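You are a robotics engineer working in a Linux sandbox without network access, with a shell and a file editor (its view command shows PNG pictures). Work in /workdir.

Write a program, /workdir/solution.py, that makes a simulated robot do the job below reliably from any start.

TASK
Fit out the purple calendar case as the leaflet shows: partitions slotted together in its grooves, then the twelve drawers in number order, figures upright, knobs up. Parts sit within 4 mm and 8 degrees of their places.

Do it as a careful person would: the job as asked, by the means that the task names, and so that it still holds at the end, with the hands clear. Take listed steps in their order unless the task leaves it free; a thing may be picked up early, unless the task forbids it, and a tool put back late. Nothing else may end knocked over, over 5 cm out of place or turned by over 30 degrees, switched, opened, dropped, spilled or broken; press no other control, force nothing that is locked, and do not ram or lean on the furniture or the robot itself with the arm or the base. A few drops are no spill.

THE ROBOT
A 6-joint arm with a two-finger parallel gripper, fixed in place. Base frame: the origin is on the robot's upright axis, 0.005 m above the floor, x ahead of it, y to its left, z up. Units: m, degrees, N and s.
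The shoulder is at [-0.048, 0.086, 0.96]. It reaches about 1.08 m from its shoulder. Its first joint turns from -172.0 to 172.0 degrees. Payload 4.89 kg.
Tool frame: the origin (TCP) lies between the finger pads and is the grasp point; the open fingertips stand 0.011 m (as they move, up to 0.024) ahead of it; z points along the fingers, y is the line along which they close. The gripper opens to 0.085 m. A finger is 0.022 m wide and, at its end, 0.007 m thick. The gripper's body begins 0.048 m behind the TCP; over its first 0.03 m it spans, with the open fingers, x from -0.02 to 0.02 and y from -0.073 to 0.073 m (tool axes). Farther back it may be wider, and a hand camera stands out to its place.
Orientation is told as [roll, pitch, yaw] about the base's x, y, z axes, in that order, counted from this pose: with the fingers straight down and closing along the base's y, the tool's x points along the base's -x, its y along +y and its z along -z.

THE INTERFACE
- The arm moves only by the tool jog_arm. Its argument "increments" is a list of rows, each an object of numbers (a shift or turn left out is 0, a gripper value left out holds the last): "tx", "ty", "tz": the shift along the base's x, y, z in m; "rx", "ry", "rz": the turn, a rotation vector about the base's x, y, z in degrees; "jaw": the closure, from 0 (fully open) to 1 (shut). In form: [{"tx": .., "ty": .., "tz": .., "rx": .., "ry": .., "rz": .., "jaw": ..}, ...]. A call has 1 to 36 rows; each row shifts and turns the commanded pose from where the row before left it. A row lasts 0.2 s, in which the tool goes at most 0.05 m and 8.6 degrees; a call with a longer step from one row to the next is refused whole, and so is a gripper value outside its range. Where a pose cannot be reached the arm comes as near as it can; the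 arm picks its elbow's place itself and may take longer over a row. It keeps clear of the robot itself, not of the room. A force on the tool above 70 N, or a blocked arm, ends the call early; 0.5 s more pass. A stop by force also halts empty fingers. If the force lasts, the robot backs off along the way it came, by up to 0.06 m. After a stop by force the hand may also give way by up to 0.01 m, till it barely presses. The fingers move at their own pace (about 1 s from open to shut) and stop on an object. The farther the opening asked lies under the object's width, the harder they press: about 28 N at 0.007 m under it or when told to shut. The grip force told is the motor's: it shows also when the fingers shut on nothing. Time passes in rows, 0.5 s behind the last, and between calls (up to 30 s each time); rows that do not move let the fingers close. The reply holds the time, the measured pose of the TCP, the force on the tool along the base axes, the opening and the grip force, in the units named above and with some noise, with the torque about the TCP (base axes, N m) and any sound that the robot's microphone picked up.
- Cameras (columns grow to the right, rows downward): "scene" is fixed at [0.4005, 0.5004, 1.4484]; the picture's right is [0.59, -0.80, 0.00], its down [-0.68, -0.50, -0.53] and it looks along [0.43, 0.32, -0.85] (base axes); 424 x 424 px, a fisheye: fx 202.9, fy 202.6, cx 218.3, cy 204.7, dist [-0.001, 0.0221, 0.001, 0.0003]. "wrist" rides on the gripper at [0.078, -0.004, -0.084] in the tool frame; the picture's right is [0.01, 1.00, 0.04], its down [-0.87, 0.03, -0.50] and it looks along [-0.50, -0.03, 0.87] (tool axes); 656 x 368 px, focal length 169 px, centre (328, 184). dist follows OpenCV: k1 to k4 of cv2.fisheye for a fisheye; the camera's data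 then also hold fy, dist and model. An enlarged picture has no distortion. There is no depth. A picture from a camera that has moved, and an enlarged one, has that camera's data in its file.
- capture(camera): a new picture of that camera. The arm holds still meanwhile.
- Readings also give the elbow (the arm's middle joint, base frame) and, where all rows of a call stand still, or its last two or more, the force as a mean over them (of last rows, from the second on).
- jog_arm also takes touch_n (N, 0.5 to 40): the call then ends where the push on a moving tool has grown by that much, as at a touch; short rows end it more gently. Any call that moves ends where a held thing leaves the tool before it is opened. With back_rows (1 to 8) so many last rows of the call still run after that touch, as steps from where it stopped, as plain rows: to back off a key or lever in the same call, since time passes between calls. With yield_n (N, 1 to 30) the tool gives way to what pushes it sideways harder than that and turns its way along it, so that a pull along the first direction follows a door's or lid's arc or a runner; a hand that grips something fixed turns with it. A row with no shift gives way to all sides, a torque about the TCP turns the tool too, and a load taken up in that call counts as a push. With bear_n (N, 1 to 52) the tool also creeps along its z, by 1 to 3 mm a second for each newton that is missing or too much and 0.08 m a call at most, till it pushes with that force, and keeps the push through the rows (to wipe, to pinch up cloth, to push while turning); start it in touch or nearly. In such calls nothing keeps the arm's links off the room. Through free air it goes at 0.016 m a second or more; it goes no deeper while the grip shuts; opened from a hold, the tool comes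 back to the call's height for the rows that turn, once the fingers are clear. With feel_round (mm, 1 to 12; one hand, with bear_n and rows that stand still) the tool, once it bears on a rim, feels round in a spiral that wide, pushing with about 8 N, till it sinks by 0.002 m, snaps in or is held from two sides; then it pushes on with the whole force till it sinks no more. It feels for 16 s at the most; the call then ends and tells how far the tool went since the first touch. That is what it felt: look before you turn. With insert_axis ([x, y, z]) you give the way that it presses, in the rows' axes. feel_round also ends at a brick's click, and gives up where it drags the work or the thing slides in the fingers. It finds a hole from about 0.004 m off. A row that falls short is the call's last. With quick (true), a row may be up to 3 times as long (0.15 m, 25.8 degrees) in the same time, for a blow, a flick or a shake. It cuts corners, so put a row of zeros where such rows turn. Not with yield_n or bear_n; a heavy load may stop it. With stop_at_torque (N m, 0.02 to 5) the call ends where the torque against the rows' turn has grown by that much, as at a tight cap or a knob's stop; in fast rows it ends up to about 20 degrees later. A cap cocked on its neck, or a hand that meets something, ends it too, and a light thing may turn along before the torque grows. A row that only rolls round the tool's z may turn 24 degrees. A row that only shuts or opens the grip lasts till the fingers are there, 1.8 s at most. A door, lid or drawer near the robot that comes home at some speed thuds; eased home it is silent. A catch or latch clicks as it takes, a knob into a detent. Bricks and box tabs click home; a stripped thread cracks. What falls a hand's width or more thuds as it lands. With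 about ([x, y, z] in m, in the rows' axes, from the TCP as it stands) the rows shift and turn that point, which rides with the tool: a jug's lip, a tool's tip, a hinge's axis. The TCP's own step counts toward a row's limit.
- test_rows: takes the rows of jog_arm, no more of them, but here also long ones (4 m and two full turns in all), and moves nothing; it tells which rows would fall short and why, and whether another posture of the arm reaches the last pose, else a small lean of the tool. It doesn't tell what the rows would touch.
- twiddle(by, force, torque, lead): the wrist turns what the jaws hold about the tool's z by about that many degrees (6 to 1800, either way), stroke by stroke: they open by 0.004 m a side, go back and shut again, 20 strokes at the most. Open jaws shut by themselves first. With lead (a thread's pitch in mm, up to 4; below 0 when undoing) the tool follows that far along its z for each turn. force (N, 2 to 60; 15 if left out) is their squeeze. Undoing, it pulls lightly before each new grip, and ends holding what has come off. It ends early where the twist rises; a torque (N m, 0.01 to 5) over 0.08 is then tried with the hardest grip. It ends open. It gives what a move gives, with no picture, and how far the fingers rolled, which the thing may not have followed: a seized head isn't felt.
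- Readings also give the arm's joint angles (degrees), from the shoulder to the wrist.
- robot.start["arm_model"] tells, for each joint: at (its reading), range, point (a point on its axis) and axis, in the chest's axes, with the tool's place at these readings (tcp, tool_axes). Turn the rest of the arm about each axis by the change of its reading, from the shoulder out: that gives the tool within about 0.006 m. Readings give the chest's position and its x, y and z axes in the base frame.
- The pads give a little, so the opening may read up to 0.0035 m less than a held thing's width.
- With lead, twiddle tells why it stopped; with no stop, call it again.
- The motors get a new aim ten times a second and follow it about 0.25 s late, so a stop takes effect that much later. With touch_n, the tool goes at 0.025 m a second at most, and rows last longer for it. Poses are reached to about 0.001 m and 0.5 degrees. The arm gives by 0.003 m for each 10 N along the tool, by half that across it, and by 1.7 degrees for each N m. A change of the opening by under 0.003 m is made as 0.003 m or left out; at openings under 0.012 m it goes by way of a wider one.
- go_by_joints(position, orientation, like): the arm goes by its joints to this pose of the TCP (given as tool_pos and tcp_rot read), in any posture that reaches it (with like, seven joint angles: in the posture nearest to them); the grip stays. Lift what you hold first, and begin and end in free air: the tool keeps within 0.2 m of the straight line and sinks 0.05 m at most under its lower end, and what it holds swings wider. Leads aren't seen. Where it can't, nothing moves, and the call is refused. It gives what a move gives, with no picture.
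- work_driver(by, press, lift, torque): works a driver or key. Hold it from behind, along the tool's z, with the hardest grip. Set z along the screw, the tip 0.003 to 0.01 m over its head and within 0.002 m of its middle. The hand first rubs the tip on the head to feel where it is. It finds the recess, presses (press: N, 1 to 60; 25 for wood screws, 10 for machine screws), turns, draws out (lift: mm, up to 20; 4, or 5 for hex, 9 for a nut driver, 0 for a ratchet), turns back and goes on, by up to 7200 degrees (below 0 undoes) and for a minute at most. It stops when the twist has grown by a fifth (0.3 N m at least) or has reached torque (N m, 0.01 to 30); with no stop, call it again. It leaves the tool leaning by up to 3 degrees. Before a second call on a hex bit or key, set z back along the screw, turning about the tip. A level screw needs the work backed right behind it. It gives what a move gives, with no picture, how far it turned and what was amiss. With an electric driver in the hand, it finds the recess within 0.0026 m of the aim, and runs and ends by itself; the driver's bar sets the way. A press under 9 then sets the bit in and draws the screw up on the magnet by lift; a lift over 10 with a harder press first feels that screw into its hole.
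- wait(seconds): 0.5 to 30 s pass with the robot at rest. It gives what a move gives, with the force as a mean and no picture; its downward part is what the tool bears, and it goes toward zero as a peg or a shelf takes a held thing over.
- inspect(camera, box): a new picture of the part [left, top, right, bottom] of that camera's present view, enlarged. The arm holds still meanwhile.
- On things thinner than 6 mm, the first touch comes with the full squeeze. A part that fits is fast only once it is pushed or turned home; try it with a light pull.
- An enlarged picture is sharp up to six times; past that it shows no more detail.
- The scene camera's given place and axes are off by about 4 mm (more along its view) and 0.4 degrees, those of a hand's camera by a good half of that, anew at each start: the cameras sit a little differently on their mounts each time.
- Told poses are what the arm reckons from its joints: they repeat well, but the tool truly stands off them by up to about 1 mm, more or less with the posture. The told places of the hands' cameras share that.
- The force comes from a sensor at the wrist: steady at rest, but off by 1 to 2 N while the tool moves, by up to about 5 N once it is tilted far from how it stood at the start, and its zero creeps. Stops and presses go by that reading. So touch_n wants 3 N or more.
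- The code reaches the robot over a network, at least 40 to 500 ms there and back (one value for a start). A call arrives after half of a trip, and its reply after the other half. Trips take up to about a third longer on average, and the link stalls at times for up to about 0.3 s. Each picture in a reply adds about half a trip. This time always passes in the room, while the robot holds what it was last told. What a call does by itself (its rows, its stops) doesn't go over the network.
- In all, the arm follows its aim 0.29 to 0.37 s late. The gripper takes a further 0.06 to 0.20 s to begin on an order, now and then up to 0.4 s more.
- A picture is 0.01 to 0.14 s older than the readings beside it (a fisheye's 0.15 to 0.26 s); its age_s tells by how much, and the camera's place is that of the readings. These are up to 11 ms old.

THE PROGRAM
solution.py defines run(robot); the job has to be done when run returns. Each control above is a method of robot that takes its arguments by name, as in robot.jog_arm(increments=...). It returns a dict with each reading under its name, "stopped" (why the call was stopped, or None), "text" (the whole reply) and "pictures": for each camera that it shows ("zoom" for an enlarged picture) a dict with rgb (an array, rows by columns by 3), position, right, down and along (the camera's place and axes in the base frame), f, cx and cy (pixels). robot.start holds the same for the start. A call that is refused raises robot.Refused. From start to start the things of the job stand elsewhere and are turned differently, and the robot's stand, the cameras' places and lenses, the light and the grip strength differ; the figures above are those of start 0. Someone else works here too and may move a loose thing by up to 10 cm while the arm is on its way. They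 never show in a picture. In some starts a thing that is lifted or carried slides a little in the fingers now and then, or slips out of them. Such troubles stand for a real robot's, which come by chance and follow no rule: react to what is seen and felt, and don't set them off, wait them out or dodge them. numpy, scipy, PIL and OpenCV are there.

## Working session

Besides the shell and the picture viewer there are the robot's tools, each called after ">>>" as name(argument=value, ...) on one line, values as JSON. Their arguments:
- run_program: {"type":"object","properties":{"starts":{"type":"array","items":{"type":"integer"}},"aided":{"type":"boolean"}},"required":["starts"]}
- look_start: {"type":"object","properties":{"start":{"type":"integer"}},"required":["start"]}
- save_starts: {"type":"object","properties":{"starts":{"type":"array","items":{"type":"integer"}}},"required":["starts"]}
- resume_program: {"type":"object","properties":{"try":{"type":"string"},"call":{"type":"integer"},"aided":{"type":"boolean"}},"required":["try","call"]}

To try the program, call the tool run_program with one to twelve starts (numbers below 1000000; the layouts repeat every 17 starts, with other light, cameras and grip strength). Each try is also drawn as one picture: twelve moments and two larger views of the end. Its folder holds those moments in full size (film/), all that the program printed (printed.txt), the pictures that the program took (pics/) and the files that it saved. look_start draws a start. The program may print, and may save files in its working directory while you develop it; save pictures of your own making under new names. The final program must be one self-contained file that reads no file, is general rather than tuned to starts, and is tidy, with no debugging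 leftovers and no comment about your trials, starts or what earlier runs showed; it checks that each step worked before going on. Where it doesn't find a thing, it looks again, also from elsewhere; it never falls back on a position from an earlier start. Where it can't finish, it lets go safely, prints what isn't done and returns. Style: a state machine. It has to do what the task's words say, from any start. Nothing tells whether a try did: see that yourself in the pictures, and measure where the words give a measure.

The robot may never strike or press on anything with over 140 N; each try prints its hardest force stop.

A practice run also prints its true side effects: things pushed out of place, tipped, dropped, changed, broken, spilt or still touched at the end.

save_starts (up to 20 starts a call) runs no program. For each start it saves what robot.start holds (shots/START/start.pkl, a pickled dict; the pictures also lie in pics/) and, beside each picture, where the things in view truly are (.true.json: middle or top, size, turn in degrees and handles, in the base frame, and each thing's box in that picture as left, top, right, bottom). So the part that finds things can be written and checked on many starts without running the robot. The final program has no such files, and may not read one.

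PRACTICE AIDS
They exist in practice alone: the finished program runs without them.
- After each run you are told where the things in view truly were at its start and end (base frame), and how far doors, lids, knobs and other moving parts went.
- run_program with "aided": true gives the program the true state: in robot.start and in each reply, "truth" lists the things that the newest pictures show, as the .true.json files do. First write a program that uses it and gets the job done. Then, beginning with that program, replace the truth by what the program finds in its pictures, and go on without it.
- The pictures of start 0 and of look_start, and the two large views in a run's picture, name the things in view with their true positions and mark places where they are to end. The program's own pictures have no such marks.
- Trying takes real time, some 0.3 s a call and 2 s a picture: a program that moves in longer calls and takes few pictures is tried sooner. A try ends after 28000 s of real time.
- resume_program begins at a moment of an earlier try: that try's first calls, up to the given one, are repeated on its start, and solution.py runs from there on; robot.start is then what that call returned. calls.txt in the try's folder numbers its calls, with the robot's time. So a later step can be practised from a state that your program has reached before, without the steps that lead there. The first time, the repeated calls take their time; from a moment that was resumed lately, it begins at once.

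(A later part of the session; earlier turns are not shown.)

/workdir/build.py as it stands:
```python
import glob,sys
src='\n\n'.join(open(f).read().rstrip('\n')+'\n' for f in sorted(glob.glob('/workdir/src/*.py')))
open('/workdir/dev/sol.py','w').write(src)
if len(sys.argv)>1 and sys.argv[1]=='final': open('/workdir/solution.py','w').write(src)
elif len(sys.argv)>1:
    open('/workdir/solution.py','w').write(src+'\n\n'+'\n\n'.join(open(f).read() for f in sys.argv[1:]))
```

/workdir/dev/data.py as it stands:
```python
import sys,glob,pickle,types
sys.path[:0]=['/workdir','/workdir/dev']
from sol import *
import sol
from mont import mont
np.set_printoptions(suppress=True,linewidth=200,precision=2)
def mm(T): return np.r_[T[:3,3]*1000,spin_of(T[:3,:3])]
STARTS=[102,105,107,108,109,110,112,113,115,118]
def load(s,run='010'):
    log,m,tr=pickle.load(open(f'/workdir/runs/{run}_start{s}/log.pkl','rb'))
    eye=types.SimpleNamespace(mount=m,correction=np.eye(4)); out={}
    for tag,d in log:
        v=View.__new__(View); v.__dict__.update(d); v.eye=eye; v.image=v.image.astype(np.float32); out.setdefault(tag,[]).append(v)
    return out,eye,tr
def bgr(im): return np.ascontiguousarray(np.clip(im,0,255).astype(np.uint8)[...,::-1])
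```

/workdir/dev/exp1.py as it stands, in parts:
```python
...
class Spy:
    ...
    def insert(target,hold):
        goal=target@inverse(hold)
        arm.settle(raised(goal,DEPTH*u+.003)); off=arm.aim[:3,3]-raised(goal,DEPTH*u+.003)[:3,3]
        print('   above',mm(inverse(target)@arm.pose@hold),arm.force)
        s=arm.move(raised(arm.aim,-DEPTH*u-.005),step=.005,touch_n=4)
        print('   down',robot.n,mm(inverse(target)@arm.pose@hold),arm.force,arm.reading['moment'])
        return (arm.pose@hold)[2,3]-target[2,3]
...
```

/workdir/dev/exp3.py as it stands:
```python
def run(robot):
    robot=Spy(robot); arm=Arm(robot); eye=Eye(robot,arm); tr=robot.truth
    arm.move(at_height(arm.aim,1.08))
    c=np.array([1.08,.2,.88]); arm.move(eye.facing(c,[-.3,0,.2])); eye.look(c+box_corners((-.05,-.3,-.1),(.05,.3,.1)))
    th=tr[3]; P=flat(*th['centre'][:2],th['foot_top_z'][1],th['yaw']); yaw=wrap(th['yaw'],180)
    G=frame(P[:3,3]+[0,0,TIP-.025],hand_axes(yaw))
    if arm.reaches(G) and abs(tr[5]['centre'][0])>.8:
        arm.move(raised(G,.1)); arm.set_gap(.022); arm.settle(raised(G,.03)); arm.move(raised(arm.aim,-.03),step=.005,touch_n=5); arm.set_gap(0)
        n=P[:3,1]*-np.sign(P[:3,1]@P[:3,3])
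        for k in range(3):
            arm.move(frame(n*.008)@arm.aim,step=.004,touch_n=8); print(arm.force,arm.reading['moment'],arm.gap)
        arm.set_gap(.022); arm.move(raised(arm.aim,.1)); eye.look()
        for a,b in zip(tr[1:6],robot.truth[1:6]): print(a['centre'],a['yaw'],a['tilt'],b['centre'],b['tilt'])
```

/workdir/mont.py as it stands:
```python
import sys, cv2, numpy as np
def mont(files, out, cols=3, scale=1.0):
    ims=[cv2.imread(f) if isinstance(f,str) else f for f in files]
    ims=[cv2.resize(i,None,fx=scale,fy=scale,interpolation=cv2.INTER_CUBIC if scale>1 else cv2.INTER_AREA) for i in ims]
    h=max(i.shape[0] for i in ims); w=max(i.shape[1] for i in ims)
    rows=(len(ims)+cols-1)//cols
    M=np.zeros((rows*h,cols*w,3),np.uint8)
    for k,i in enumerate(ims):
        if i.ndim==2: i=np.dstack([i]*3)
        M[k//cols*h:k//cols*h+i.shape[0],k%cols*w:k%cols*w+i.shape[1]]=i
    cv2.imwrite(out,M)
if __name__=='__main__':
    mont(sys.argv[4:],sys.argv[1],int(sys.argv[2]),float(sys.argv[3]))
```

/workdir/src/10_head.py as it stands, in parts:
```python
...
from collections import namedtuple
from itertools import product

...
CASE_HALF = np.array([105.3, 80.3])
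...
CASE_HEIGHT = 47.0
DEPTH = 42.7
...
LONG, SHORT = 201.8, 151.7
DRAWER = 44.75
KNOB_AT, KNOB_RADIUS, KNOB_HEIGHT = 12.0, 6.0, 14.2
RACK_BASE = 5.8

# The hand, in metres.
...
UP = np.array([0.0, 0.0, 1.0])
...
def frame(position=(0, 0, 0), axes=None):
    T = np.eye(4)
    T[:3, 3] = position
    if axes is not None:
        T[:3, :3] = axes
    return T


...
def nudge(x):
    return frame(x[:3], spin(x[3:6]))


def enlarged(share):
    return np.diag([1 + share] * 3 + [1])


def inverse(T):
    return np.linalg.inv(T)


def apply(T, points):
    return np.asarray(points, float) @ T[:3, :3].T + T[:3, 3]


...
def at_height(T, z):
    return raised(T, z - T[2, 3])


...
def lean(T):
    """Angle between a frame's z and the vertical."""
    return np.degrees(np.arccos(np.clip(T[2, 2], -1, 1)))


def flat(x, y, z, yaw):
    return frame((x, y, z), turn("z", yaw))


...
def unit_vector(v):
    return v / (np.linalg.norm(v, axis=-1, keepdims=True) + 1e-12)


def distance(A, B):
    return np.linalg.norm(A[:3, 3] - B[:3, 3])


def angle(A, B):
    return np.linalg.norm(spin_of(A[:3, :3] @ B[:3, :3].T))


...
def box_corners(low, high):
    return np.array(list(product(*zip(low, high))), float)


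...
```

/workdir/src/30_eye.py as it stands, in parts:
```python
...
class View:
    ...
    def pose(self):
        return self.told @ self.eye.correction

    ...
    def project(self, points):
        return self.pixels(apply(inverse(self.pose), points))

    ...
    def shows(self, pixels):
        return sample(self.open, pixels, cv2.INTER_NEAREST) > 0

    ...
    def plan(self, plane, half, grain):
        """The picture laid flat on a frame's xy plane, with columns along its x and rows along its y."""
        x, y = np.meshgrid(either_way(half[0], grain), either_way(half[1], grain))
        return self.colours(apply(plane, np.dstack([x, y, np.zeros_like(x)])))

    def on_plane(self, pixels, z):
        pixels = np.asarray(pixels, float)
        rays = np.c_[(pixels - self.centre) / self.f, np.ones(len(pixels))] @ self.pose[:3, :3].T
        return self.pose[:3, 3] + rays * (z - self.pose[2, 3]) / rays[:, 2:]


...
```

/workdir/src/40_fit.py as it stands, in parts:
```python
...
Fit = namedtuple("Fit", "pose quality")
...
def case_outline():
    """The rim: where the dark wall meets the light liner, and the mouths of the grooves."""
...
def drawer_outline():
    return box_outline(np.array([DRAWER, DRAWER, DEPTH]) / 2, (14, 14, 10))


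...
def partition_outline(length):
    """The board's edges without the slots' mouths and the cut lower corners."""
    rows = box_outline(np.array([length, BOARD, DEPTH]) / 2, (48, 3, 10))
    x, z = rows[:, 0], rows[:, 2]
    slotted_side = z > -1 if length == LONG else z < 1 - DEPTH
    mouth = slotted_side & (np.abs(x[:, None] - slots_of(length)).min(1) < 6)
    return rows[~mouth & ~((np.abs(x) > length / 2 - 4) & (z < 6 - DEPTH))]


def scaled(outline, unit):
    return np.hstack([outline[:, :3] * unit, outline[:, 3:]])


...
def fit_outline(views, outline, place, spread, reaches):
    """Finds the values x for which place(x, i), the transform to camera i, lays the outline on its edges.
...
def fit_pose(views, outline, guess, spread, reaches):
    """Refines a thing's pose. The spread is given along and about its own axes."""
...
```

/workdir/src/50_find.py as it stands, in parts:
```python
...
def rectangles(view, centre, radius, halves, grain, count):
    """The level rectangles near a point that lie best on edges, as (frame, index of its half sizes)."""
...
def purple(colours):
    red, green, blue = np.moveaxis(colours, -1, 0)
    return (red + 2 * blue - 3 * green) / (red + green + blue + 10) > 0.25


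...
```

```bash
cd /workdir && sed -i 's/(red + green + blue + 10) > 0.25/(red + green + blue + 10) > 0.12/' src/50_find.py && python3 build.py && cat > /tmp/v.py <<'E'
import sys,time; sys.path.insert(0,'/workdir/dev')
from data import *
names='one two three four five six seven eight nine ten eleven twelve'.split()
faces={n:[] for n in range(1,13)}
for s in STARTS:
    V,eye,tr=load(s); u=tr[0]['size'][0]/210.6
    for t in tr[6:]:
        n=names.index(t['name'].split()[1])+1; P=flat(*t['centre'][:2],t['foot_top_z'][0]+DEPTH*u,t['yaw'])
        for v in V['survey']+V['case']:
            c,sh=v.plan(P,(25*u,25*u),u)
            d=unit_vector(v.pose[:3,3]-P[:3,3])
            if sh.all() and d[2]>.9:
                f=fit_pose([v],scaled(drawer_outline(),u),P,[.004,.004,.0005,.1,.1,1],[.004,.002,.001])
                if f.quality>.6:
                    c,sh=v.plan(f.pose,(25*u,25*u),u/4); g=c.sum(2); faces[n].append(g/np.median(g[20:-20,20:-20]))
ims=[]
for n in range(1,11):
    m=np.median(faces[n],0)[::-1]; ims.append(np.clip(m*200,0,255).astype(np.uint8))
    sub=m[85:180,20:180]; ys,xs=np.nonzero(sub<(1+sub.min())/2); print(n,len(faces[n]),(xs.min()+20-100)/4,(xs.max()+20-100)/4,(100-85-ys.min())/4,(100-85-ys.max())/4,sub.min())
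for n in range(1,11):
    c=np.full((201,201),200,np.uint8); cv2.putText(c,str(n),(60 if n<10 else 30,165),cv2.FONT_HERSHEY_SIMPLEX,3,0,11); ims.append(c)
mont(ims,'/tmp/b.png',10,.7)
pickle.dump({n:np.median(f,0) for n,f in faces.items() if f},open('dev/faces.pkl','wb'))
E
python3 /tmp/v.py
```

```text
1 7 -4.75 5.5 1.5 -16.25 0.36091846
2 6 -5.75 5.5 1.5 -16.0 0.3586646
3 5 -6.0 6.0 1.75 -16.5 0.30228135
4 7 -6.25 6.0 1.25 -15.75 0.30885217
5 10 -5.5 6.25 1.25 -16.5 0.26785672
6 8 -6.0 6.0 1.75 -16.5 0.34658062
7 7 -6.0 5.75 1.5 -16.25 0.34050867
8 8 -5.75 6.0 1.75 -16.5 0.39333898
9 8 -6.25 5.75 1.75 -16.25 0.33848518
10 8 -11.75 13.0 1.5 -16.25 0.37797207
```

View /tmp/b.png

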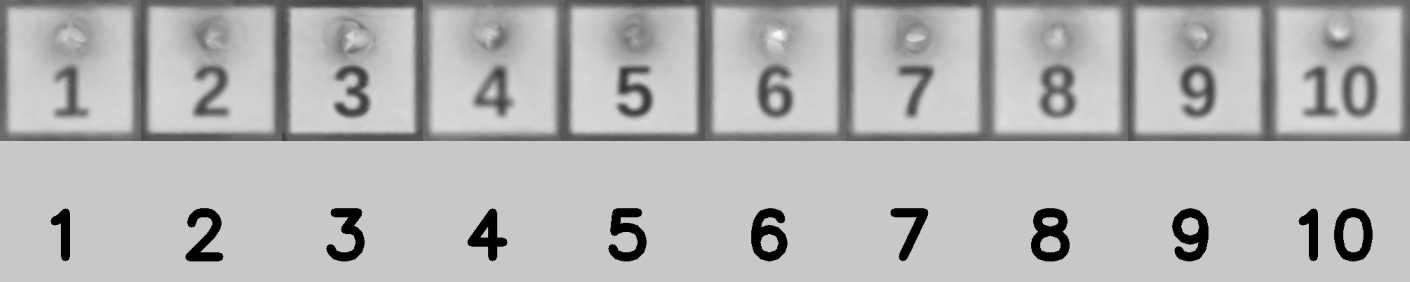

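```bash
cd /workdir && python3 - <<'E'
p='src/10_head.py'; s=open(p).read()
s=s.replace('''RACK_BASE = 5.8
''','''FIGURE_AT, DIGIT_PITCH = -7.4, 13.6
STAND_BASE = 5.8

# The digits 0 to 9 as pen strokes; each point is a column and a row, in hexadecimal.
STROKES = ("4f 7e 8a 85 71 40 11 05 0a 1e 4f", "1c 4f 5f 50 10 80", "0c 2f 6f 8d 8a 13 00 80",
           "0c 2f 6f 8d 8a 68 38 68 86 82 60 20 03", "60 6f 05 04 94", "7f 1f 18 3a 6a 87 83 60 20 03",
           "7d 6f 3f 1d 09 05 11 30 60 83 87 69 39 06", "0f 8f 59 33 30",
           "38 0a 0d 2f 6f 8d 8a 58 38 06 02 20 60 82 86 58", "12 20 50 72 86 8a 7e 5f 2f 0c 08 26 56 89")
''')
open(p,'w').write(s)
E
cat >> src/50_find.py <<'E'


@cache
def figure(number):
    """A drawer's figure, dark on light, at one pixel a unit."""
    canvas = np.ones((23 * 8, 35 * 8), np.float32)
    for place, digit in enumerate(str(number)):
        points = np.array([[int(c, 16) for c in point] for point in STROKES[int(digit)].split()])
        middle = 17.5 + (place - (len(str(number)) - 1) / 2) * DIGIT_PITCH, 11.5
        cv2.polylines(canvas, [np.int32(((points - (4, 7.5)) * (1.05, 1) + middle) * 8)], False, 0, 25)
    return cv2.GaussianBlur(cv2.resize(canvas, (35, 23), interpolation=cv2.INTER_AREA), (0, 0), 1.1)


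def read_figure(view, pose, unit):
    """The number that a drawer at this pose shows, and how alike the picture and that figure are."""
    colours, shown = view.plan(pose @ frame((0, FIGURE_AT * unit, 0)), (20 * unit, 14 * unit), unit)
    if shown.mean() < 0.9 or unit_vector(view.pose[:3, 3] - pose[:3, 3]) @ pose[:3, 2] < 0.3:
        return None, 0.0
    likeness = [cv2.matchTemplate(colours.sum(2), figure(n), cv2.TM_CCOEFF_NORMED).max() for n in range(1, 13)]
    return 1 + int(np.argmax(likeness)), max(likeness)


def sight_drawers(view, centre, radius, unit):
    """The upright drawers with their faces at the centre's height, as {number: fit}."""
    found, outline = {}, scaled(drawer_outline(), unit)
    for square, _ in rectangles(view, centre, radius, [np.full(2, DRAWER * unit / 2)], 0.0016, 60):
        guess = max((square @ flat(0, 0, 0, yaw) for yaw in (0, 90, 180, 270)),
                    key=lambda pose: read_figure(view, pose, unit)[1])
        if read_figure(view, guess, unit)[1] > 0.65:
            fit = fit_pose([view], outline, guess, [0.003, 0.003, 0.0005, 0.1, 0.1, 4], [0.003, 0.002, 0.001])
            number, likeness = read_figure(view, fit.pose, unit)
            if likeness > 0.75 and fit.quality * likeness > (found[number].quality if number in found else 0.4):
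                found[number] = Fit(fit.pose, fit.quality * likeness)
    return found
E
sed -i 's/^from itertools import product/from functools import cache\nfrom itertools import product/' src/10_head.py
python3 build.py; cat > /tmp/v.py <<'E'
import sys,time; sys.path.insert(0,'/workdir/dev')
from data import *
names='one two three four five six seven eight nine ten eleven twelve'.split()
L=[];Q=[];M=[];bad=[]
for s in STARTS:
    V,eye,tr=load(s); u=tr[0]['size'][0]/210.6; z=tr[0]['foot_top_z'][0]+DEPTH*u
    T={names.index(t['name'].split()[1])+1:flat(*t['centre'][:2],z,t['yaw']) for t in tr[6:]}
    t0=time.time(); cnt={n:0 for n in range(1,13)}
    for v in V['survey']+V['case']:
        for n,f in sight_drawers(v,v.on_plane([[328,184]],z)[0],.33,u).items():
            c,_=v.plan(f.pose@frame((0,FIGURE_AT*u,0)),(20*u,14*u),u); l=np.sort([cv2.matchTemplate(c.sum(2),figure(k),cv2.TM_CCOEFF_NORMED).max() for k in range(1,13)])
            T.setdefault(n,f.pose)
            if distance(f.pose,T[n])>.008 or angle(f.pose,T[n])>4: print('  BAD',s,n,mm(inverse(T[n])@f.pose),l[-2:],f.quality/l[-1]); bad.append(bgr(v.plan(f.pose,(.04,.04),.0005)[0][::-1]))
            else: cnt[n]+=1; L.append(l[-1]); Q.append(f.quality/l[-1]); M.append(l[-1]-l[-2])
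    print(s,list(cnt.values()),'%.1f'%(time.time()-t0))
for a in (L,Q,M): print(np.percentile(a,[0,2,10,50,90]))
if bad: mont(bad,'/tmp/b.png',8,1)
E
python3 /tmp/v.py
```

```text
  BAD 102 8 [ 228.35 -101.01    0.03    0.     -0.     51.76] [0.81 0.83] 0.5222222
  BAD 102 8 [ 225.04 -103.76    0.06    0.      0.     52.73] [0.82 0.84] 0.49122807
  BAD 102 6 [  84.03 -381.46    0.02   -0.      0.   -100.74] [0.89 0.91] 0.5263158
  BAD 102 2 [ 4.89  1.3   0.   -0.   -0.    7.61] [0.8  0.92] 0.4385965
102 [2, 3, 2, 3, 4, 2, 1, 3, 4, 4, 2, 6] 11.1
  BAD 105 8 [259.69 -14.55   0.01  -0.     0.   -74.11] [0.84 0.86] 0.5888889
  BAD 105 9 [ 534.97   59.73    0.03    0.      0.   -110.5 ] [0.88 0.91] 0.47777778
  BAD 105 8 [ 242.12 -630.94    0.06   -0.      0.   -123.02] [0.75 0.77] 0.69642854
  BAD 105 8 [ 132.18 -335.62    0.16    0.01    0.01  109.06] [0.86 0.86] 0.7555555
  BAD 105 6 [ 39.58 462.17  -0.     0.    -0.   107.  ] [0.76 0.76] 0.56666666
  BAD 105 6 [ 58.66 471.11   0.1    0.01  -0.01 -66.82] [0.74 0.75] 0.99122804
105 [2, 4, 4, 1, 1, 2, 3, 2, 3, 3, 3, 2] 11.2
  BAD 107 8 [ 490.33 -207.47   -0.01    0.01    0.    151.66] [0.76 0.77] 0.7631579
  BAD 107 4 [-238.82 -131.4     0.03    0.     -0.01   98.5 ] [0.75 0.79] 0.68421054
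  BAD 107 1 [ 4.05  1.36 -0.    0.    0.   -8.14] [0.78 0.94] 0.57894737
  BAD 107 9 [ 76.28 102.31   0.04  -0.    -0.    71.29] [0.86 0.89] 0.76666665
  BAD 107 8 [-276.75 -236.51   -0.03   -0.      0.     69.58] [0.78 0.79] 0.70175433
  BAD 107 3 [ 339.17 -256.82    0.01    0.      0.    151.47] [0.75 0.76] 0.64835167
  BAD 107 5 [-394.42  528.18   -0.03    0.     -0.    110.33] [0.75 0.76] 0.6333333
  BAD 107 8 [ 497.67 -205.72    0.02   -0.      0.01  -26.31] [0.76 0.77] 0.6333333
  BAD 107 9 [526.13  46.55  -0.02  -0.    -0.   -62.06] [0.77 0.8 ] 0.68421054
  BAD 107 6 [-368.9   692.94   -0.03    0.01    0.     85.91] [0.76 0.76] 0.64444447
  BAD 107 8 [65.55 87.68 -0.01  0.01  0.   49.8 ] [0.85 0.85] 0.74418604
107 [2, 4, 3, 1, 4, 2, 5, 2, 2, 2, 2, 2] 11.2
  BAD 108 8 [-516.53 -296.45    0.02    0.      0.    129.7 ] [0.83 0.83] 0.745614
  BAD 108 9 [298.12  90.63  -0.01  -0.    -0.   -77.97] [0.85 0.86] 0.7017544
  BAD 108 6 [ 96.27 161.36  -0.03   0.    -0.    41.4 ] [0.77 0.78] 0.6888889
  BAD 108 9 [-293.23   70.16    0.     -0.     -0.    -23.71] [0.81 0.82] 0.56666666
  BAD 108 9 [-187.84  -39.9    -0.02    0.     -0.    134.42] [0.84 0.85] 0.69298244
  BAD 108 9 [300.73  91.05  -0.02   0.    -0.   -77.36] [0.75 0.8 ] 0.6403509
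  BAD 108 8 [-422.54 -460.76   -0.01   -0.      0.     32.66] [0.8  0.82] 0.53333336
  BAD 108 9 [  1.55   4.25  -0.05  -0.01   0.01 179.56] [0.76 0.77] 0.7894737
108 [2, 2, 2, 2, 5, 2, 3, 2, 2, 4, 4, 4] 12.3
  BAD 109 9 [ 128.31  -87.9    -0.01    0.      0.01 -173.94] [0.81 0.81] 0.67777777
  BAD 109 8 [-214.3    66.61    0.05    0.      0.    169.29] [0.77 0.79] 0.6555556
  BAD 109 9 [ 320.87  122.63    0.02    0.     -0.   -178.44] [0.89 0.9 ] 0.71929824
  BAD 109 8 [-211.99   67.07    0.02   -0.      0.    165.1 ] [0.83 0.83] 0.54385966
  BAD 109 8 [ -81.37 -104.86    0.04    0.     -0.    112.06] [0.79 0.81] 0.55263156
  BAD 109 6 [-319.2  -138.88    0.03   -0.     -0.    179.39] [0.88 0.9 ] 0.6333333
  BAD 109 3 [ 468.07  273.24    0.02    0.01   -0.   -145.47] [0.78 0.78] 0.5877193
109 [4, 2, 2, 2, 2, 1, 2, 3, 4, 2, 3, 1] 11.3
  BAD 110 8 [-491.35  104.16   -0.01   -0.     -0.    -23.3 ] [0.75 0.77] 0.6888889
  BAD 110 9 [-107.27 -187.77   -0.02    0.     -0.     -1.26] [0.86 0.89] 0.65789473
  BAD 110 8 [162.45 190.07   0.     0.     0.   -31.11] [0.81 0.83] 0.7111111
  BAD 110 8 [-457.64  188.86   -0.02   -0.      0.01  -23.89] [0.75 0.75] 0.6888889
  BAD 110 9 [ 316.81 -183.29   -0.06   -0.     -0.   -114.61] [0.75 0.76] 0.622807
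  BAD 110 9 [ -78.57 -287.38   -0.29   -0.      0.    139.3 ] [0.85 0.86] 0.82222223
  BAD 110 5 [-38.34  71.47  -0.06  -0.    -0.01 145.98] [0.79 0.8 ] 0.6333333
110 [3, 2, 3, 3, 5, 4, 2, 2, 2, 1, 1, 2] 11.1
  BAD 112 3 [266.78 615.72  -0.02  -0.    -0.    14.83] [0.76 0.78] 0.72602737
  BAD 112 6 [317.13 178.55   0.01  -0.    -0.   157.94] [0.74 0.76] 0.6333333
  BAD 112 6 [-247.99  182.6     0.01   -0.      0.    -93.93] [0.9  0.92] 0.622807
  BAD 112 1 [ 5.36  6.47 -0.09 -0.01  0.01  0.11] [0.78 0.85] 0.92105263
  BAD 112 6 [-255.01   94.53   -0.01    0.     -0.     -8.16] [0.82 0.82] 0.6403509
  BAD 112 8 [  48.74 -305.24    0.03    0.01    0.01  169.36] [0.85 0.86] 0.95555556
  BAD 112 9 [-235.44 -169.69    0.     -0.01   -0.   -156.09] [0.81 0.83] 0.5964912
  BAD 112 9 [-183.85 -381.85    0.02   -0.     -0.   -121.06] [0.78 0.8 ] 0.5614035
  BAD 112 8 [ 438.42 -161.75    0.01   -0.     -0.    -79.17] [0.75 0.76] 0.64912283
  BAD 112 1 [ -97.04 -377.1    -0.04    0.     -0.   -132.17] [0.73 0.78] 0.6964286
  BAD 112 3 [288.09 529.23  -0.07   0.     0.    12.82] [0.74 0.77] 0.67857146
  BAD 112 8 [ 205.62  -83.99   -0.08   -0.     -0.01 -156.3 ] [0.81 0.82] 0.71929824
  BAD 112 9 [-164.8  -272.75   -0.03    0.     -0.     89.61] [0.77 0.79] 0.63414633
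  BAD 112 9 [  41.72 -185.52    0.      0.01   -0.01  -29.81] [0.78 0.8 ] 0.85148513
112 [4, 3, 1, 4, 2, 1, 2, 3, 2, 2, 3, 2] 11.4
  BAD 113 9 [-148.71   62.99   -0.03   -0.01    0.   -127.89] [0.83 0.86] 0.74444443
  BAD 113 6 [-231.86 -199.38   -0.      0.      0.   -120.14] [0.79 0.8 ] 0.5877193
  BAD 113 8 [ 174.41 -288.94   -0.03    0.      0.   -137.69] [0.77 0.8 ] 0.73333335
113 [1, 2, 4, 2, 3, 3, 2, 3, 2, 3, 4, 2] 11.3
  BAD 115 8 [-391.39  393.68   -0.03   -0.     -0.01  -53.9 ] [0.75 0.76] 0.6754386
  BAD 115 6 [  25.82 -154.28    0.02   -0.01   -0.   -158.02] [0.93 0.95] 0.48245615
  BAD 115 9 [ 26.03 117.8   -0.03   0.     0.   160.29] [0.92 0.94] 0.56666666
  BAD 115 9 [ -64.79  185.14    0.04   -0.      0.   -177.48] [0.86 0.88] 0.53333336
  BAD 115 8 [-392.66  385.49    0.03    0.     -0.01  126.58] [0.75 0.76] 0.62222224
115 [2, 3, 1, 2, 2, 4, 2, 4, 4, 1, 2, 5] 10.9
  BAD 118 5 [ 4.25  0.54 -0.01  0.   -0.    5.2 ] [0.78 0.85] 0.8596491
  BAD 118 3 [174.8  316.28   0.04  -0.     0.   -38.35] [0.73 0.76] 0.6195652
  BAD 118 7 [ 165.82  236.97    0.03    0.01   -0.   -148.89] [0.75 0.76] 0.7111111
  BAD 118 9 [247.26 161.41   0.03  -0.     0.    -5.83] [0.85 0.88] 0.8035714
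  BAD 118 9 [248.97 161.63   0.03  -0.    -0.    -5.97] [0.86 0.89] 0.57894737
  BAD 118 8 [ 275.46  189.29   -0.02   -0.      0.   -100.98] [0.77 0.78] 0.65555555
  BAD 118 6 [ 574.87 -386.79    0.04    0.      0.    164.12] [0.79 0.79] 0.62222224
  BAD 118 9 [-8.27 -4.93 -0.01 -0.    0.    8.47] [0.88 0.91] 0.65555555
118 [4, 4, 2, 2, 2, 2, 2, 4, 2, 4, 2, 2] 11.4
[0.76 0.82 0.86 0.92 0.95]
[0.67 0.8  0.87 0.96 1.  ]
[0.   0.01 0.03 0.11 0.18]
```

```bash
cd /workdir && python3 - <<'E'
p='src/50_find.py'; s=open(p).read()
s=s.replace('''@cache
def figure''','''def detail(image):
    return cv2.GaussianBlur(image, (0, 0), 0.7) - cv2.GaussianBlur(image, (0, 0), 2.5)


@cache
def figure''').replace('''    return cv2.GaussianBlur(cv2.resize(canvas, (35, 23), interpolation=cv2.INTER_AREA), (0, 0), 1.1)''','''    return detail(cv2.GaussianBlur(cv2.resize(canvas, (35, 23), interpolation=cv2.INTER_AREA), (0, 0), 1.1))''')
s=s.replace('''    likeness = [cv2.matchTemplate(colours.sum(2), figure(n), cv2.TM_CCOEFF_NORMED).max() for n in range(1, 13)]''','''    face = detail(colours.sum(2))
    likeness = [cv2.matchTemplate(face, figure(n), cv2.TM_CCOEFF_NORMED).max() for n in range(1, 13)]''')
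s=s.replace('[1] > 0.65:','[1] > 0.5:').replace('likeness > 0.75 and','likeness > 0.62 and').replace('else 0.4)','else 0.5)')
open(p,'w').write(s)
p='/tmp/v.py'; s=open(p).read()
s=s.replace('matchTemplate(c.sum(2)','matchTemplate(detail(c.sum(2))').replace("print('  BAD',s,n,mm(inverse(T[n])@f.pose),l[-2:],f.quality/l[-1])","print('  BAD',s,n,round(distance(T[n],f.pose)*1000),round(angle(T[n],f.pose)),l[-2:],round(f.quality/l[-1],2))")
open(p,'w').write(s)
E
python3 build.py; python3 /tmp/v.py | head -50; cp /tmp/v.py dev/t_drawers.py
```

```text
102 [2, 3, 2, 3, 4, 2, 1, 3, 4, 4, 2, 6] 11.6
105 [2, 5, 4, 1, 1, 2, 4, 2, 3, 3, 3, 2] 11.4
  BAD 107 8 145 180 [0.74 0.8 ] 0.64
  BAD 107 1 4 8 [0.62 0.88] 0.58
  BAD 107 9 128 71 [0.72 0.8 ] 0.77
  BAD 107 8 144 178 [0.71 0.78] 0.68
107 [2, 4, 3, 1, 4, 2, 5, 2, 2, 2, 2, 2] 10.9
  BAD 108 9 312 78 [0.74 0.79] 0.7
  BAD 108 2 223 67 [0.52 0.73] 0.76
  BAD 108 8 146 20 [0.75 0.75] 0.69
108 [2, 2, 2, 2, 6, 2, 3, 2, 3, 4, 4, 4] 12.1
  BAD 109 8 458 15 [0.78 0.81] 0.72
  BAD 109 8 255 119 [0.66 0.68] 0.75
  BAD 109 6 348 179 [0.79 0.81] 0.63
109 [4, 2, 2, 2, 2, 1, 3, 3, 4, 2, 3, 1] 11.1
  BAD 110 9 216 1 [0.69 0.81] 0.66
  BAD 110 8 250 31 [0.71 0.78] 0.71
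110 [3, 2, 3, 3, 5, 4, 2, 2, 2, 1, 1, 3] 11.4
  BAD 112 6 308 94 [0.86 0.89] 0.62
  BAD 112 1 8 0 [0.58 0.85] 0.92
112 [4, 4, 2, 4, 2, 2, 2, 3, 2, 2, 3, 2] 10.9
  BAD 113 1 434 57 [0.43 0.63] 0.8
  BAD 113 9 162 128 [0.71 0.78] 0.74
113 [1, 3, 5, 2, 3, 3, 2, 3, 2, 3, 4, 2] 11.4
  BAD 115 9 121 160 [0.84 0.9 ] 0.57
115 [2, 3, 1, 2, 2, 4, 2, 4, 4, 1, 2, 5] 10.3
  BAD 118 5 4 5 [0.77 0.86] 0.86
  BAD 118 9 295 6 [0.74 0.79] 0.8
  BAD 118 8 326 103 [0.7  0.72] 0.8
  BAD 118 12 138 35 [0.38 0.69] 0.73
  BAD 118 9 10 8 [0.76 0.83] 0.66
  BAD 118 5 8 0 [0.66 0.7 ] 0.94
118 [4, 4, 2, 2, 2, 2, 2, 4, 1, 5, 2, 2] 11.7
[0.68 0.72 0.8  0.88 0.93]
[0.67 0.8  0.87 0.96 1.  ]
[0.01 0.02 0.04 0.19 0.29]
```

View /tmp/b.png

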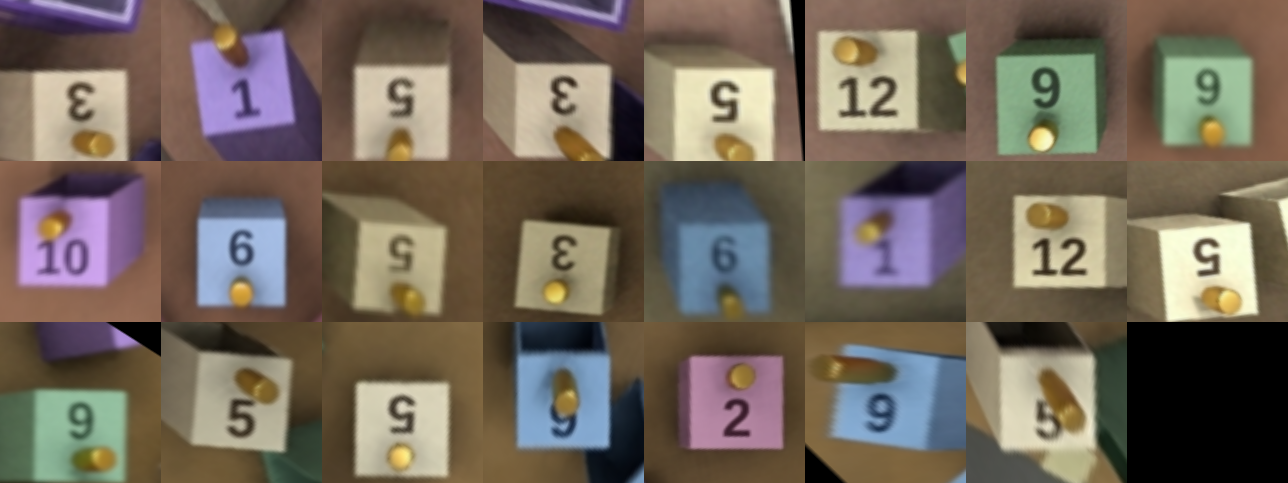

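```bash
cd /workdir && python3 - <<'E'
p='src/50_find.py'; s=open(p).read()
s=s.replace('''def sight_drawers''','''def has_knob(view, pose, unit):
    """Whether the face at this pose has an even border, and a golden knob over its figure."""
    border = drawer_outline()[:, :3]
    border, _ = view.colours(apply(pose, border[border[:, 2] == 0] * 0.85 * unit))
    knob, _ = view.colours(apply(pose, box_corners((-3, KNOB_AT - 3, 10), (3, KNOB_AT + 3, KNOB_HEIGHT)) * unit))
    face = np.median(border, axis=0)
    tint = np.log((np.median(knob, axis=0) + 5) / (face + 5))
    return np.mean(np.abs(np.log((border + 5) / (face + 5))).max(1) < 0.2) > 0.78 and tint[0] - tint[2] > 0.25


def sight_drawers''')
s=s.replace('''            if likeness > 0.62 and fit.quality * likeness > (found[number].quality if number in found else 0.5):
                found[number] = Fit(fit.pose, fit.quality * likeness)''','''            quality = fit.quality * likeness
            if quality > (found[number].quality if number in found else 0.6) and has_knob(view, fit.pose, unit):
                found[number] = Fit(fit.pose, quality)''')
open(p,'w').write(s)
E
python3 build.py; python3 dev/t_drawers.py | head -50
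```

```text
102 [2, 3, 2, 2, 3, 2, 1, 3, 2, 4, 2, 6] 11.1
105 [2, 4, 4, 1, 1, 2, 4, 2, 3, 3, 2, 2] 11.4
107 [2, 4, 3, 1, 4, 2, 5, 2, 2, 2, 2, 2] 11.0
108 [2, 2, 2, 1, 6, 2, 3, 2, 2, 4, 4, 4] 11.9
109 [3, 2, 2, 2, 2, 1, 2, 3, 3, 2, 2, 1] 10.9
110 [3, 2, 3, 3, 5, 4, 2, 2, 2, 1, 1, 2] 11.2
  BAD 112 1 8 0 [0.58 0.85] 0.92
112 [4, 4, 2, 4, 2, 2, 2, 3, 2, 2, 3, 2] 11.0
113 [1, 3, 5, 2, 3, 3, 2, 3, 2, 3, 4, 1] 11.5
115 [2, 3, 1, 1, 2, 3, 2, 3, 4, 1, 2, 5] 10.6
  BAD 118 5 4 5 [0.77 0.86] 0.86
  BAD 118 5 8 0 [0.66 0.7 ] 0.94
118 [4, 4, 2, 2, 2, 2, 2, 3, 1, 3, 2, 2] 12.0
[0.71 0.73 0.81 0.88 0.93]
[0.77 0.81 0.88 0.96 1.  ]
[0.01 0.02 0.04 0.19 0.29]
```

```bash
cd /workdir && cat > /tmp/v.py <<'E'
import sys,time; sys.path.insert(0,'/workdir/dev')
from data import *
ims=[]
for s in STARTS:
    V,eye,tr=load(s); u=tr[0]['size'][0]/210.6; z=tr[0]['foot_top_z'][0]+(DEPTH+STAND_BASE)*u
    c=np.mean([t['centre'] for t in tr[1:6]],0)
    P=[v.plan(flat(c[0],c[1],z,0),(.18,.18),.0012) for v in V['rack']]
    m=np.min([np.where(sh,col.min(2),255) for col,sh in P],0); m[m==255]=0
    ims.append(m.astype(np.uint8))
mont(ims,'/tmp/b.png',5,1)
E
python3 /tmp/v.py
```

```text
(no output)
```

View /tmp/b.png

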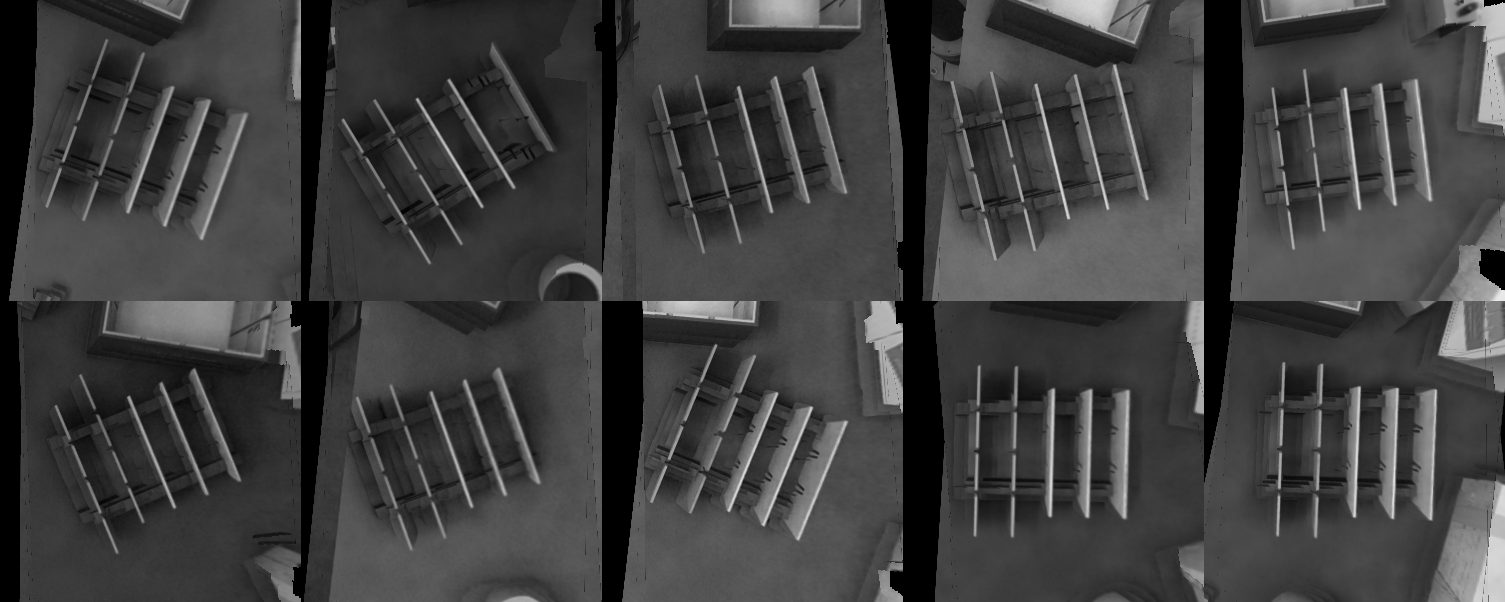

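```bash
cd /workdir && python3 - <<'E'
p='src/40_fit.py'; s=open(p).read()
s=s.replace('''    x, z = rows[:, 0], rows[:, 2]
''','''    x, z = rows[:, 0], rows[:, 2]
    rows[z == 0, 6:9] = (UP - rows[:, 9:12] - rows[:, 12:15])[z == 0]
''')
open(p,'w').write(s)
E
cat >> src/50_find.py <<'E'


def ridges(views, centre, radius, unit):
    """Light, level strips of a partition's length that all views agree on, as (frame, length), best first."""
    grain, found = 0.0015, []
    plans = [view.plan(frame(centre), (radius, radius), grain) for view in views]
    grey = np.min([np.where(shown, colours.min(2), 999) for colours, shown in plans], axis=0)
    grey, middle = np.log(grey + 12).astype(np.float32), len(grey) // 2
    for yaw in np.arange(0, 180, 1.5):
        turned = cv2.warpAffine(grey, cv2.getRotationMatrix2D((middle, middle), yaw, 1), grey.shape, borderValue=9)
        ridge = turned - (np.roll(turned, 3, axis=0) + np.roll(turned, -3, axis=0)) / 2
        ridge = np.clip(ridge / 0.15, 0, 1) * (cv2.dilate(turned, None) < 6) - 0.5
        for length in (LONG, SHORT):
            score = cv2.blur(ridge, (int(length * unit / grain) | 1, 1)) * length
            for row, column in np.argwhere((score > 0.25 * length) & (score == cv2.dilate(score, np.ones((5, 31))))):
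                offset = frame(((column - middle) * grain, (row - middle) * grain, 0))
                found.append((score[row, column], flat(*centre, yaw) @ offset, length))
    kept = []
    for _, pose, length in sorted(found, key=lambda entry: -entry[0]):
        if not any(in_line(pose, other, 0.004) for other, _ in kept):
            kept.append((pose, length))
    return kept


def in_line(pose, other, within):
    x, y, _ = apply(inverse(other), pose[:3, 3])
    return abs(x) < 0.1 and abs(y) < within


def sight_partitions(views, centre, radius, unit):
    """The partitions that stand on the table at the centre's height, or in the stand, as (fit, length)."""
    found = []
    for top, length in ridges(views, centre + UP * (STAND_BASE + DEPTH - 1) * unit, radius, unit)[:24]:
        outline = scaled(partition_outline(length), unit)
        near = sorted(views, key=lambda view: distance(view.pose, top) + ~view.shows(view.project(top[:3, 3])))[:3]
        fits = [fit_pose(near, outline, at_height(top, centre[2] + height * unit) @ nudge([0, 0, 0, slant, 0, 0]),
                         [0.005, 0.003, 0.0007, 2, 0.3, 2], [0.0025, 0.0015, 0.001])
                for height, slant in [(DEPTH, 0)] + [(DEPTH + STAND_BASE, slant) for slant in (-4, 0, 4)]]
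        found.append((max(fits, key=lambda fit: fit.quality), length))
    kept = []
    for fit, length in sorted(found, key=lambda entry: -entry[0].quality):
        if fit.quality > 0.5 and not any(in_line(fit.pose, other.pose, 0.02) for other, _ in kept):
            kept.append((fit, length))
    return kept
E
python3 build.py; cat > dev/t_parts.py <<'E'
import sys,time; sys.path.insert(0,'/workdir/dev')
from data import *
def calibrate(V,eye,tr):
    cs=tr[0]; u=cs['size'][0]/210.6; case=flat(*cs['centre'][:2],cs['foot_top_z'][1],cs['yaw']); views=V['case']
    def place(x,i): return inverse(frame(x[11+3*i:14+3*i])@views[i].told@nudge(x[5:11]))@case@flat(*x[:4])@enlarged(x[4])
    x,q=fit_outline(views,scaled(case_outline(),u),place,[.02]*3+[5,.05]+[.002]*3+[.25]*3+[.0002]*12,[.006,.003,.0015,.001])
    eye.correction=nudge(x[5:11]); return case@flat(*x[:4]),u*(1+x[4])
if __name__=='__main__':
  for s in STARTS:
    V,eye,tr=load(s); case,u=calibrate(V,eye,tr); z=case[2,3]-CASE_HEIGHT*u
    c=np.mean([t['centre'] for t in tr[1:6]],0)
    for views,cc,r in [(V['survey'],(.72,.3),.55),(V['rack'],c,.22)]:
        t0=time.time(); out={}; extra=[]
        for f,L in sight_partitions(views,np.array([cc[0],cc[1],z]),r,u):
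            if (abs(apply(inverse(case),f.pose[:3,3])[:2])<CASE_HALF*u+.01).all(): continue
            mid=apply(f.pose,[0,0,-DEPTH*u/2]); k=min(range(1,6),key=lambda k:np.linalg.norm(mid-tr[k]['centre'])); e=(mid-tr[k]['centre'])@f.pose[:3,:3]*1000
            if np.linalg.norm(e)<12 and (L==LONG)==(k<3): out[k]='%.2f(%.0f,%.0f,%.0f,%.0f)'%(f.quality,*e,lean(f.pose)-tr[k]['tilt'])
            else: extra.append(round(f.quality,2))
        print(s,*[out.get(k,'MISS') for k in range(1,6)],extra,'%.0fs'%(time.time()-t0))
E
python3 dev/t_parts.py
```

```text
102 0.92(-1,-0,1,1) 0.90(-0,1,1,1) 0.92(-1,1,1,0) 0.95(-0,1,1,0) 0.93(-0,0,-0,0) [0.65, 0.62, 0.59, 0.57, 0.55] 3s
102 0.97(-0,1,-1,0) 0.97(-0,1,-1,0) 0.94(-0,0,-0,0) 0.95(-1,0,-1,0) 0.95(-1,-1,-1,0) [] 1s
105 0.86(-0,-0,1,0) 0.93(-1,0,1,0) 0.95(-0,-0,1,0) 0.94(-0,0,1,0) 0.96(-0,0,1,0) [0.81, 0.75, 0.74, 0.73, 0.68, 0.62, 0.53, 0.51] 3s
105 0.96(-0,0,1,0) 0.97(-0,0,1,0) 0.95(0,-1,-1,0) 0.96(-0,-0,-1,0) 0.95(-0,0,4,1) [] 1s
107 0.90(-5,0,-5,0) 0.88(-10,0,-4,0) MISS MISS 0.92(-0,-1,0,0) [0.94, 0.89, 0.88, 0.85, 0.84, 0.83, 0.76, 0.74, 0.68, 0.64, 0.6, 0.55] 3s
107 0.98(1,-0,0,0) 0.96(-0,0,0,0) 0.95(0,-0,-1,0) 0.97(0,0,0,0) 0.88(-0,-0,0,0) [] 1s
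108 0.96(-0,0,-0,0) 0.94(-1,-0,-0,0) 0.88(-7,2,0,3) 1.00(-0,0,0,0) 0.95(0,-0,0,0) [0.88, 0.77, 0.75, 0.68, 0.64, 0.59, 0.55, 0.53, 0.52] 3s
108 0.96(-0,-0,-0,0) 0.96(-1,-0,-0,0) 0.94(-0,0,-0,0) 0.95(-1,-0,-0,0) 0.84(-6,-1,-0,3) [] 1s
109 0.85(-7,-0,-4,1) 0.94(0,1,1,-0) MISS MISS 0.96(-0,0,1,0) [0.74, 0.63, 0.58, 0.51, 0.51] 3s
109 0.97(0,0,0,0) 0.97(0,1,0,-0) 0.88(-0,-3,0,7) 0.95(-0,0,0,0) 0.98(-0,-1,-3,1) [] 1s
110 0.92(-2,-1,2,0) MISS 0.94(-1,-0,2,0) 0.85(-7,-0,2,0) 0.95(-1,-1,2,0) [0.87, 0.65, 0.62, 0.59, 0.55, 0.55, 0.53] 3s
110 0.94(-2,-1,1,0) 0.95(-1,-1,1,0) 0.95(-1,-0,1,0) 0.96(-2,-0,1,0) 0.86(-6,-1,1,0) [] 1s
112 0.94(-2,1,0,2) 0.73(-7,-2,0,5) MISS MISS MISS [0.67, 0.66, 0.65, 0.64, 0.62, 0.61, 0.58] 3s
112 0.94(-1,-1,0,0) 0.92(-0,-1,-0,0) 0.96(0,-1,0,1) 0.92(-1,0,-0,0) 0.88(-0,2,-0,5) [] 1s
113 0.94(0,-2,-1,0) 0.96(1,-2,-0,-0) 0.97(0,-1,-1,0) 0.95(-0,-1,1,0) 0.96(-0,-1,1,0) [0.9, 0.89, 0.87, 0.84, 0.82, 0.65, 0.63, 0.61, 0.57] 3s
113 0.99(1,-2,1,0) 0.95(1,-2,1,-0) 0.97(0,-1,0,0) 0.97(-0,-1,1,0) 0.95(0,-1,0,0) [] 1s
115 0.92(0,0,1,0) 0.81(-9,0,1,0) 0.94(-0,1,1,0) 0.93(0,0,1,0) 0.95(0,1,1,0) [0.57, 0.55, 0.53, 0.51, 0.51, 0.5] 3s
115 0.96(0,-0,1,0) 0.97(0,0,1,0) 0.95(0,0,1,0) 0.96(-0,-0,1,0) 0.97(0,0,0,0) [] 1s
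118 0.93(0,1,1,0) MISS 0.93(-0,0,0,0) 0.92(0,1,0,0) 0.94(-0,1,0,0) [0.83, 0.79, 0.77, 0.7, 0.55] 3s
118 1.00(1,1,0,0) 0.95(0,0,0,0) 0.96(-0,-0,0,0) 0.97(0,1,0,0) 0.98(-0,0,0,0) [0.58, 0.55] 1s
```

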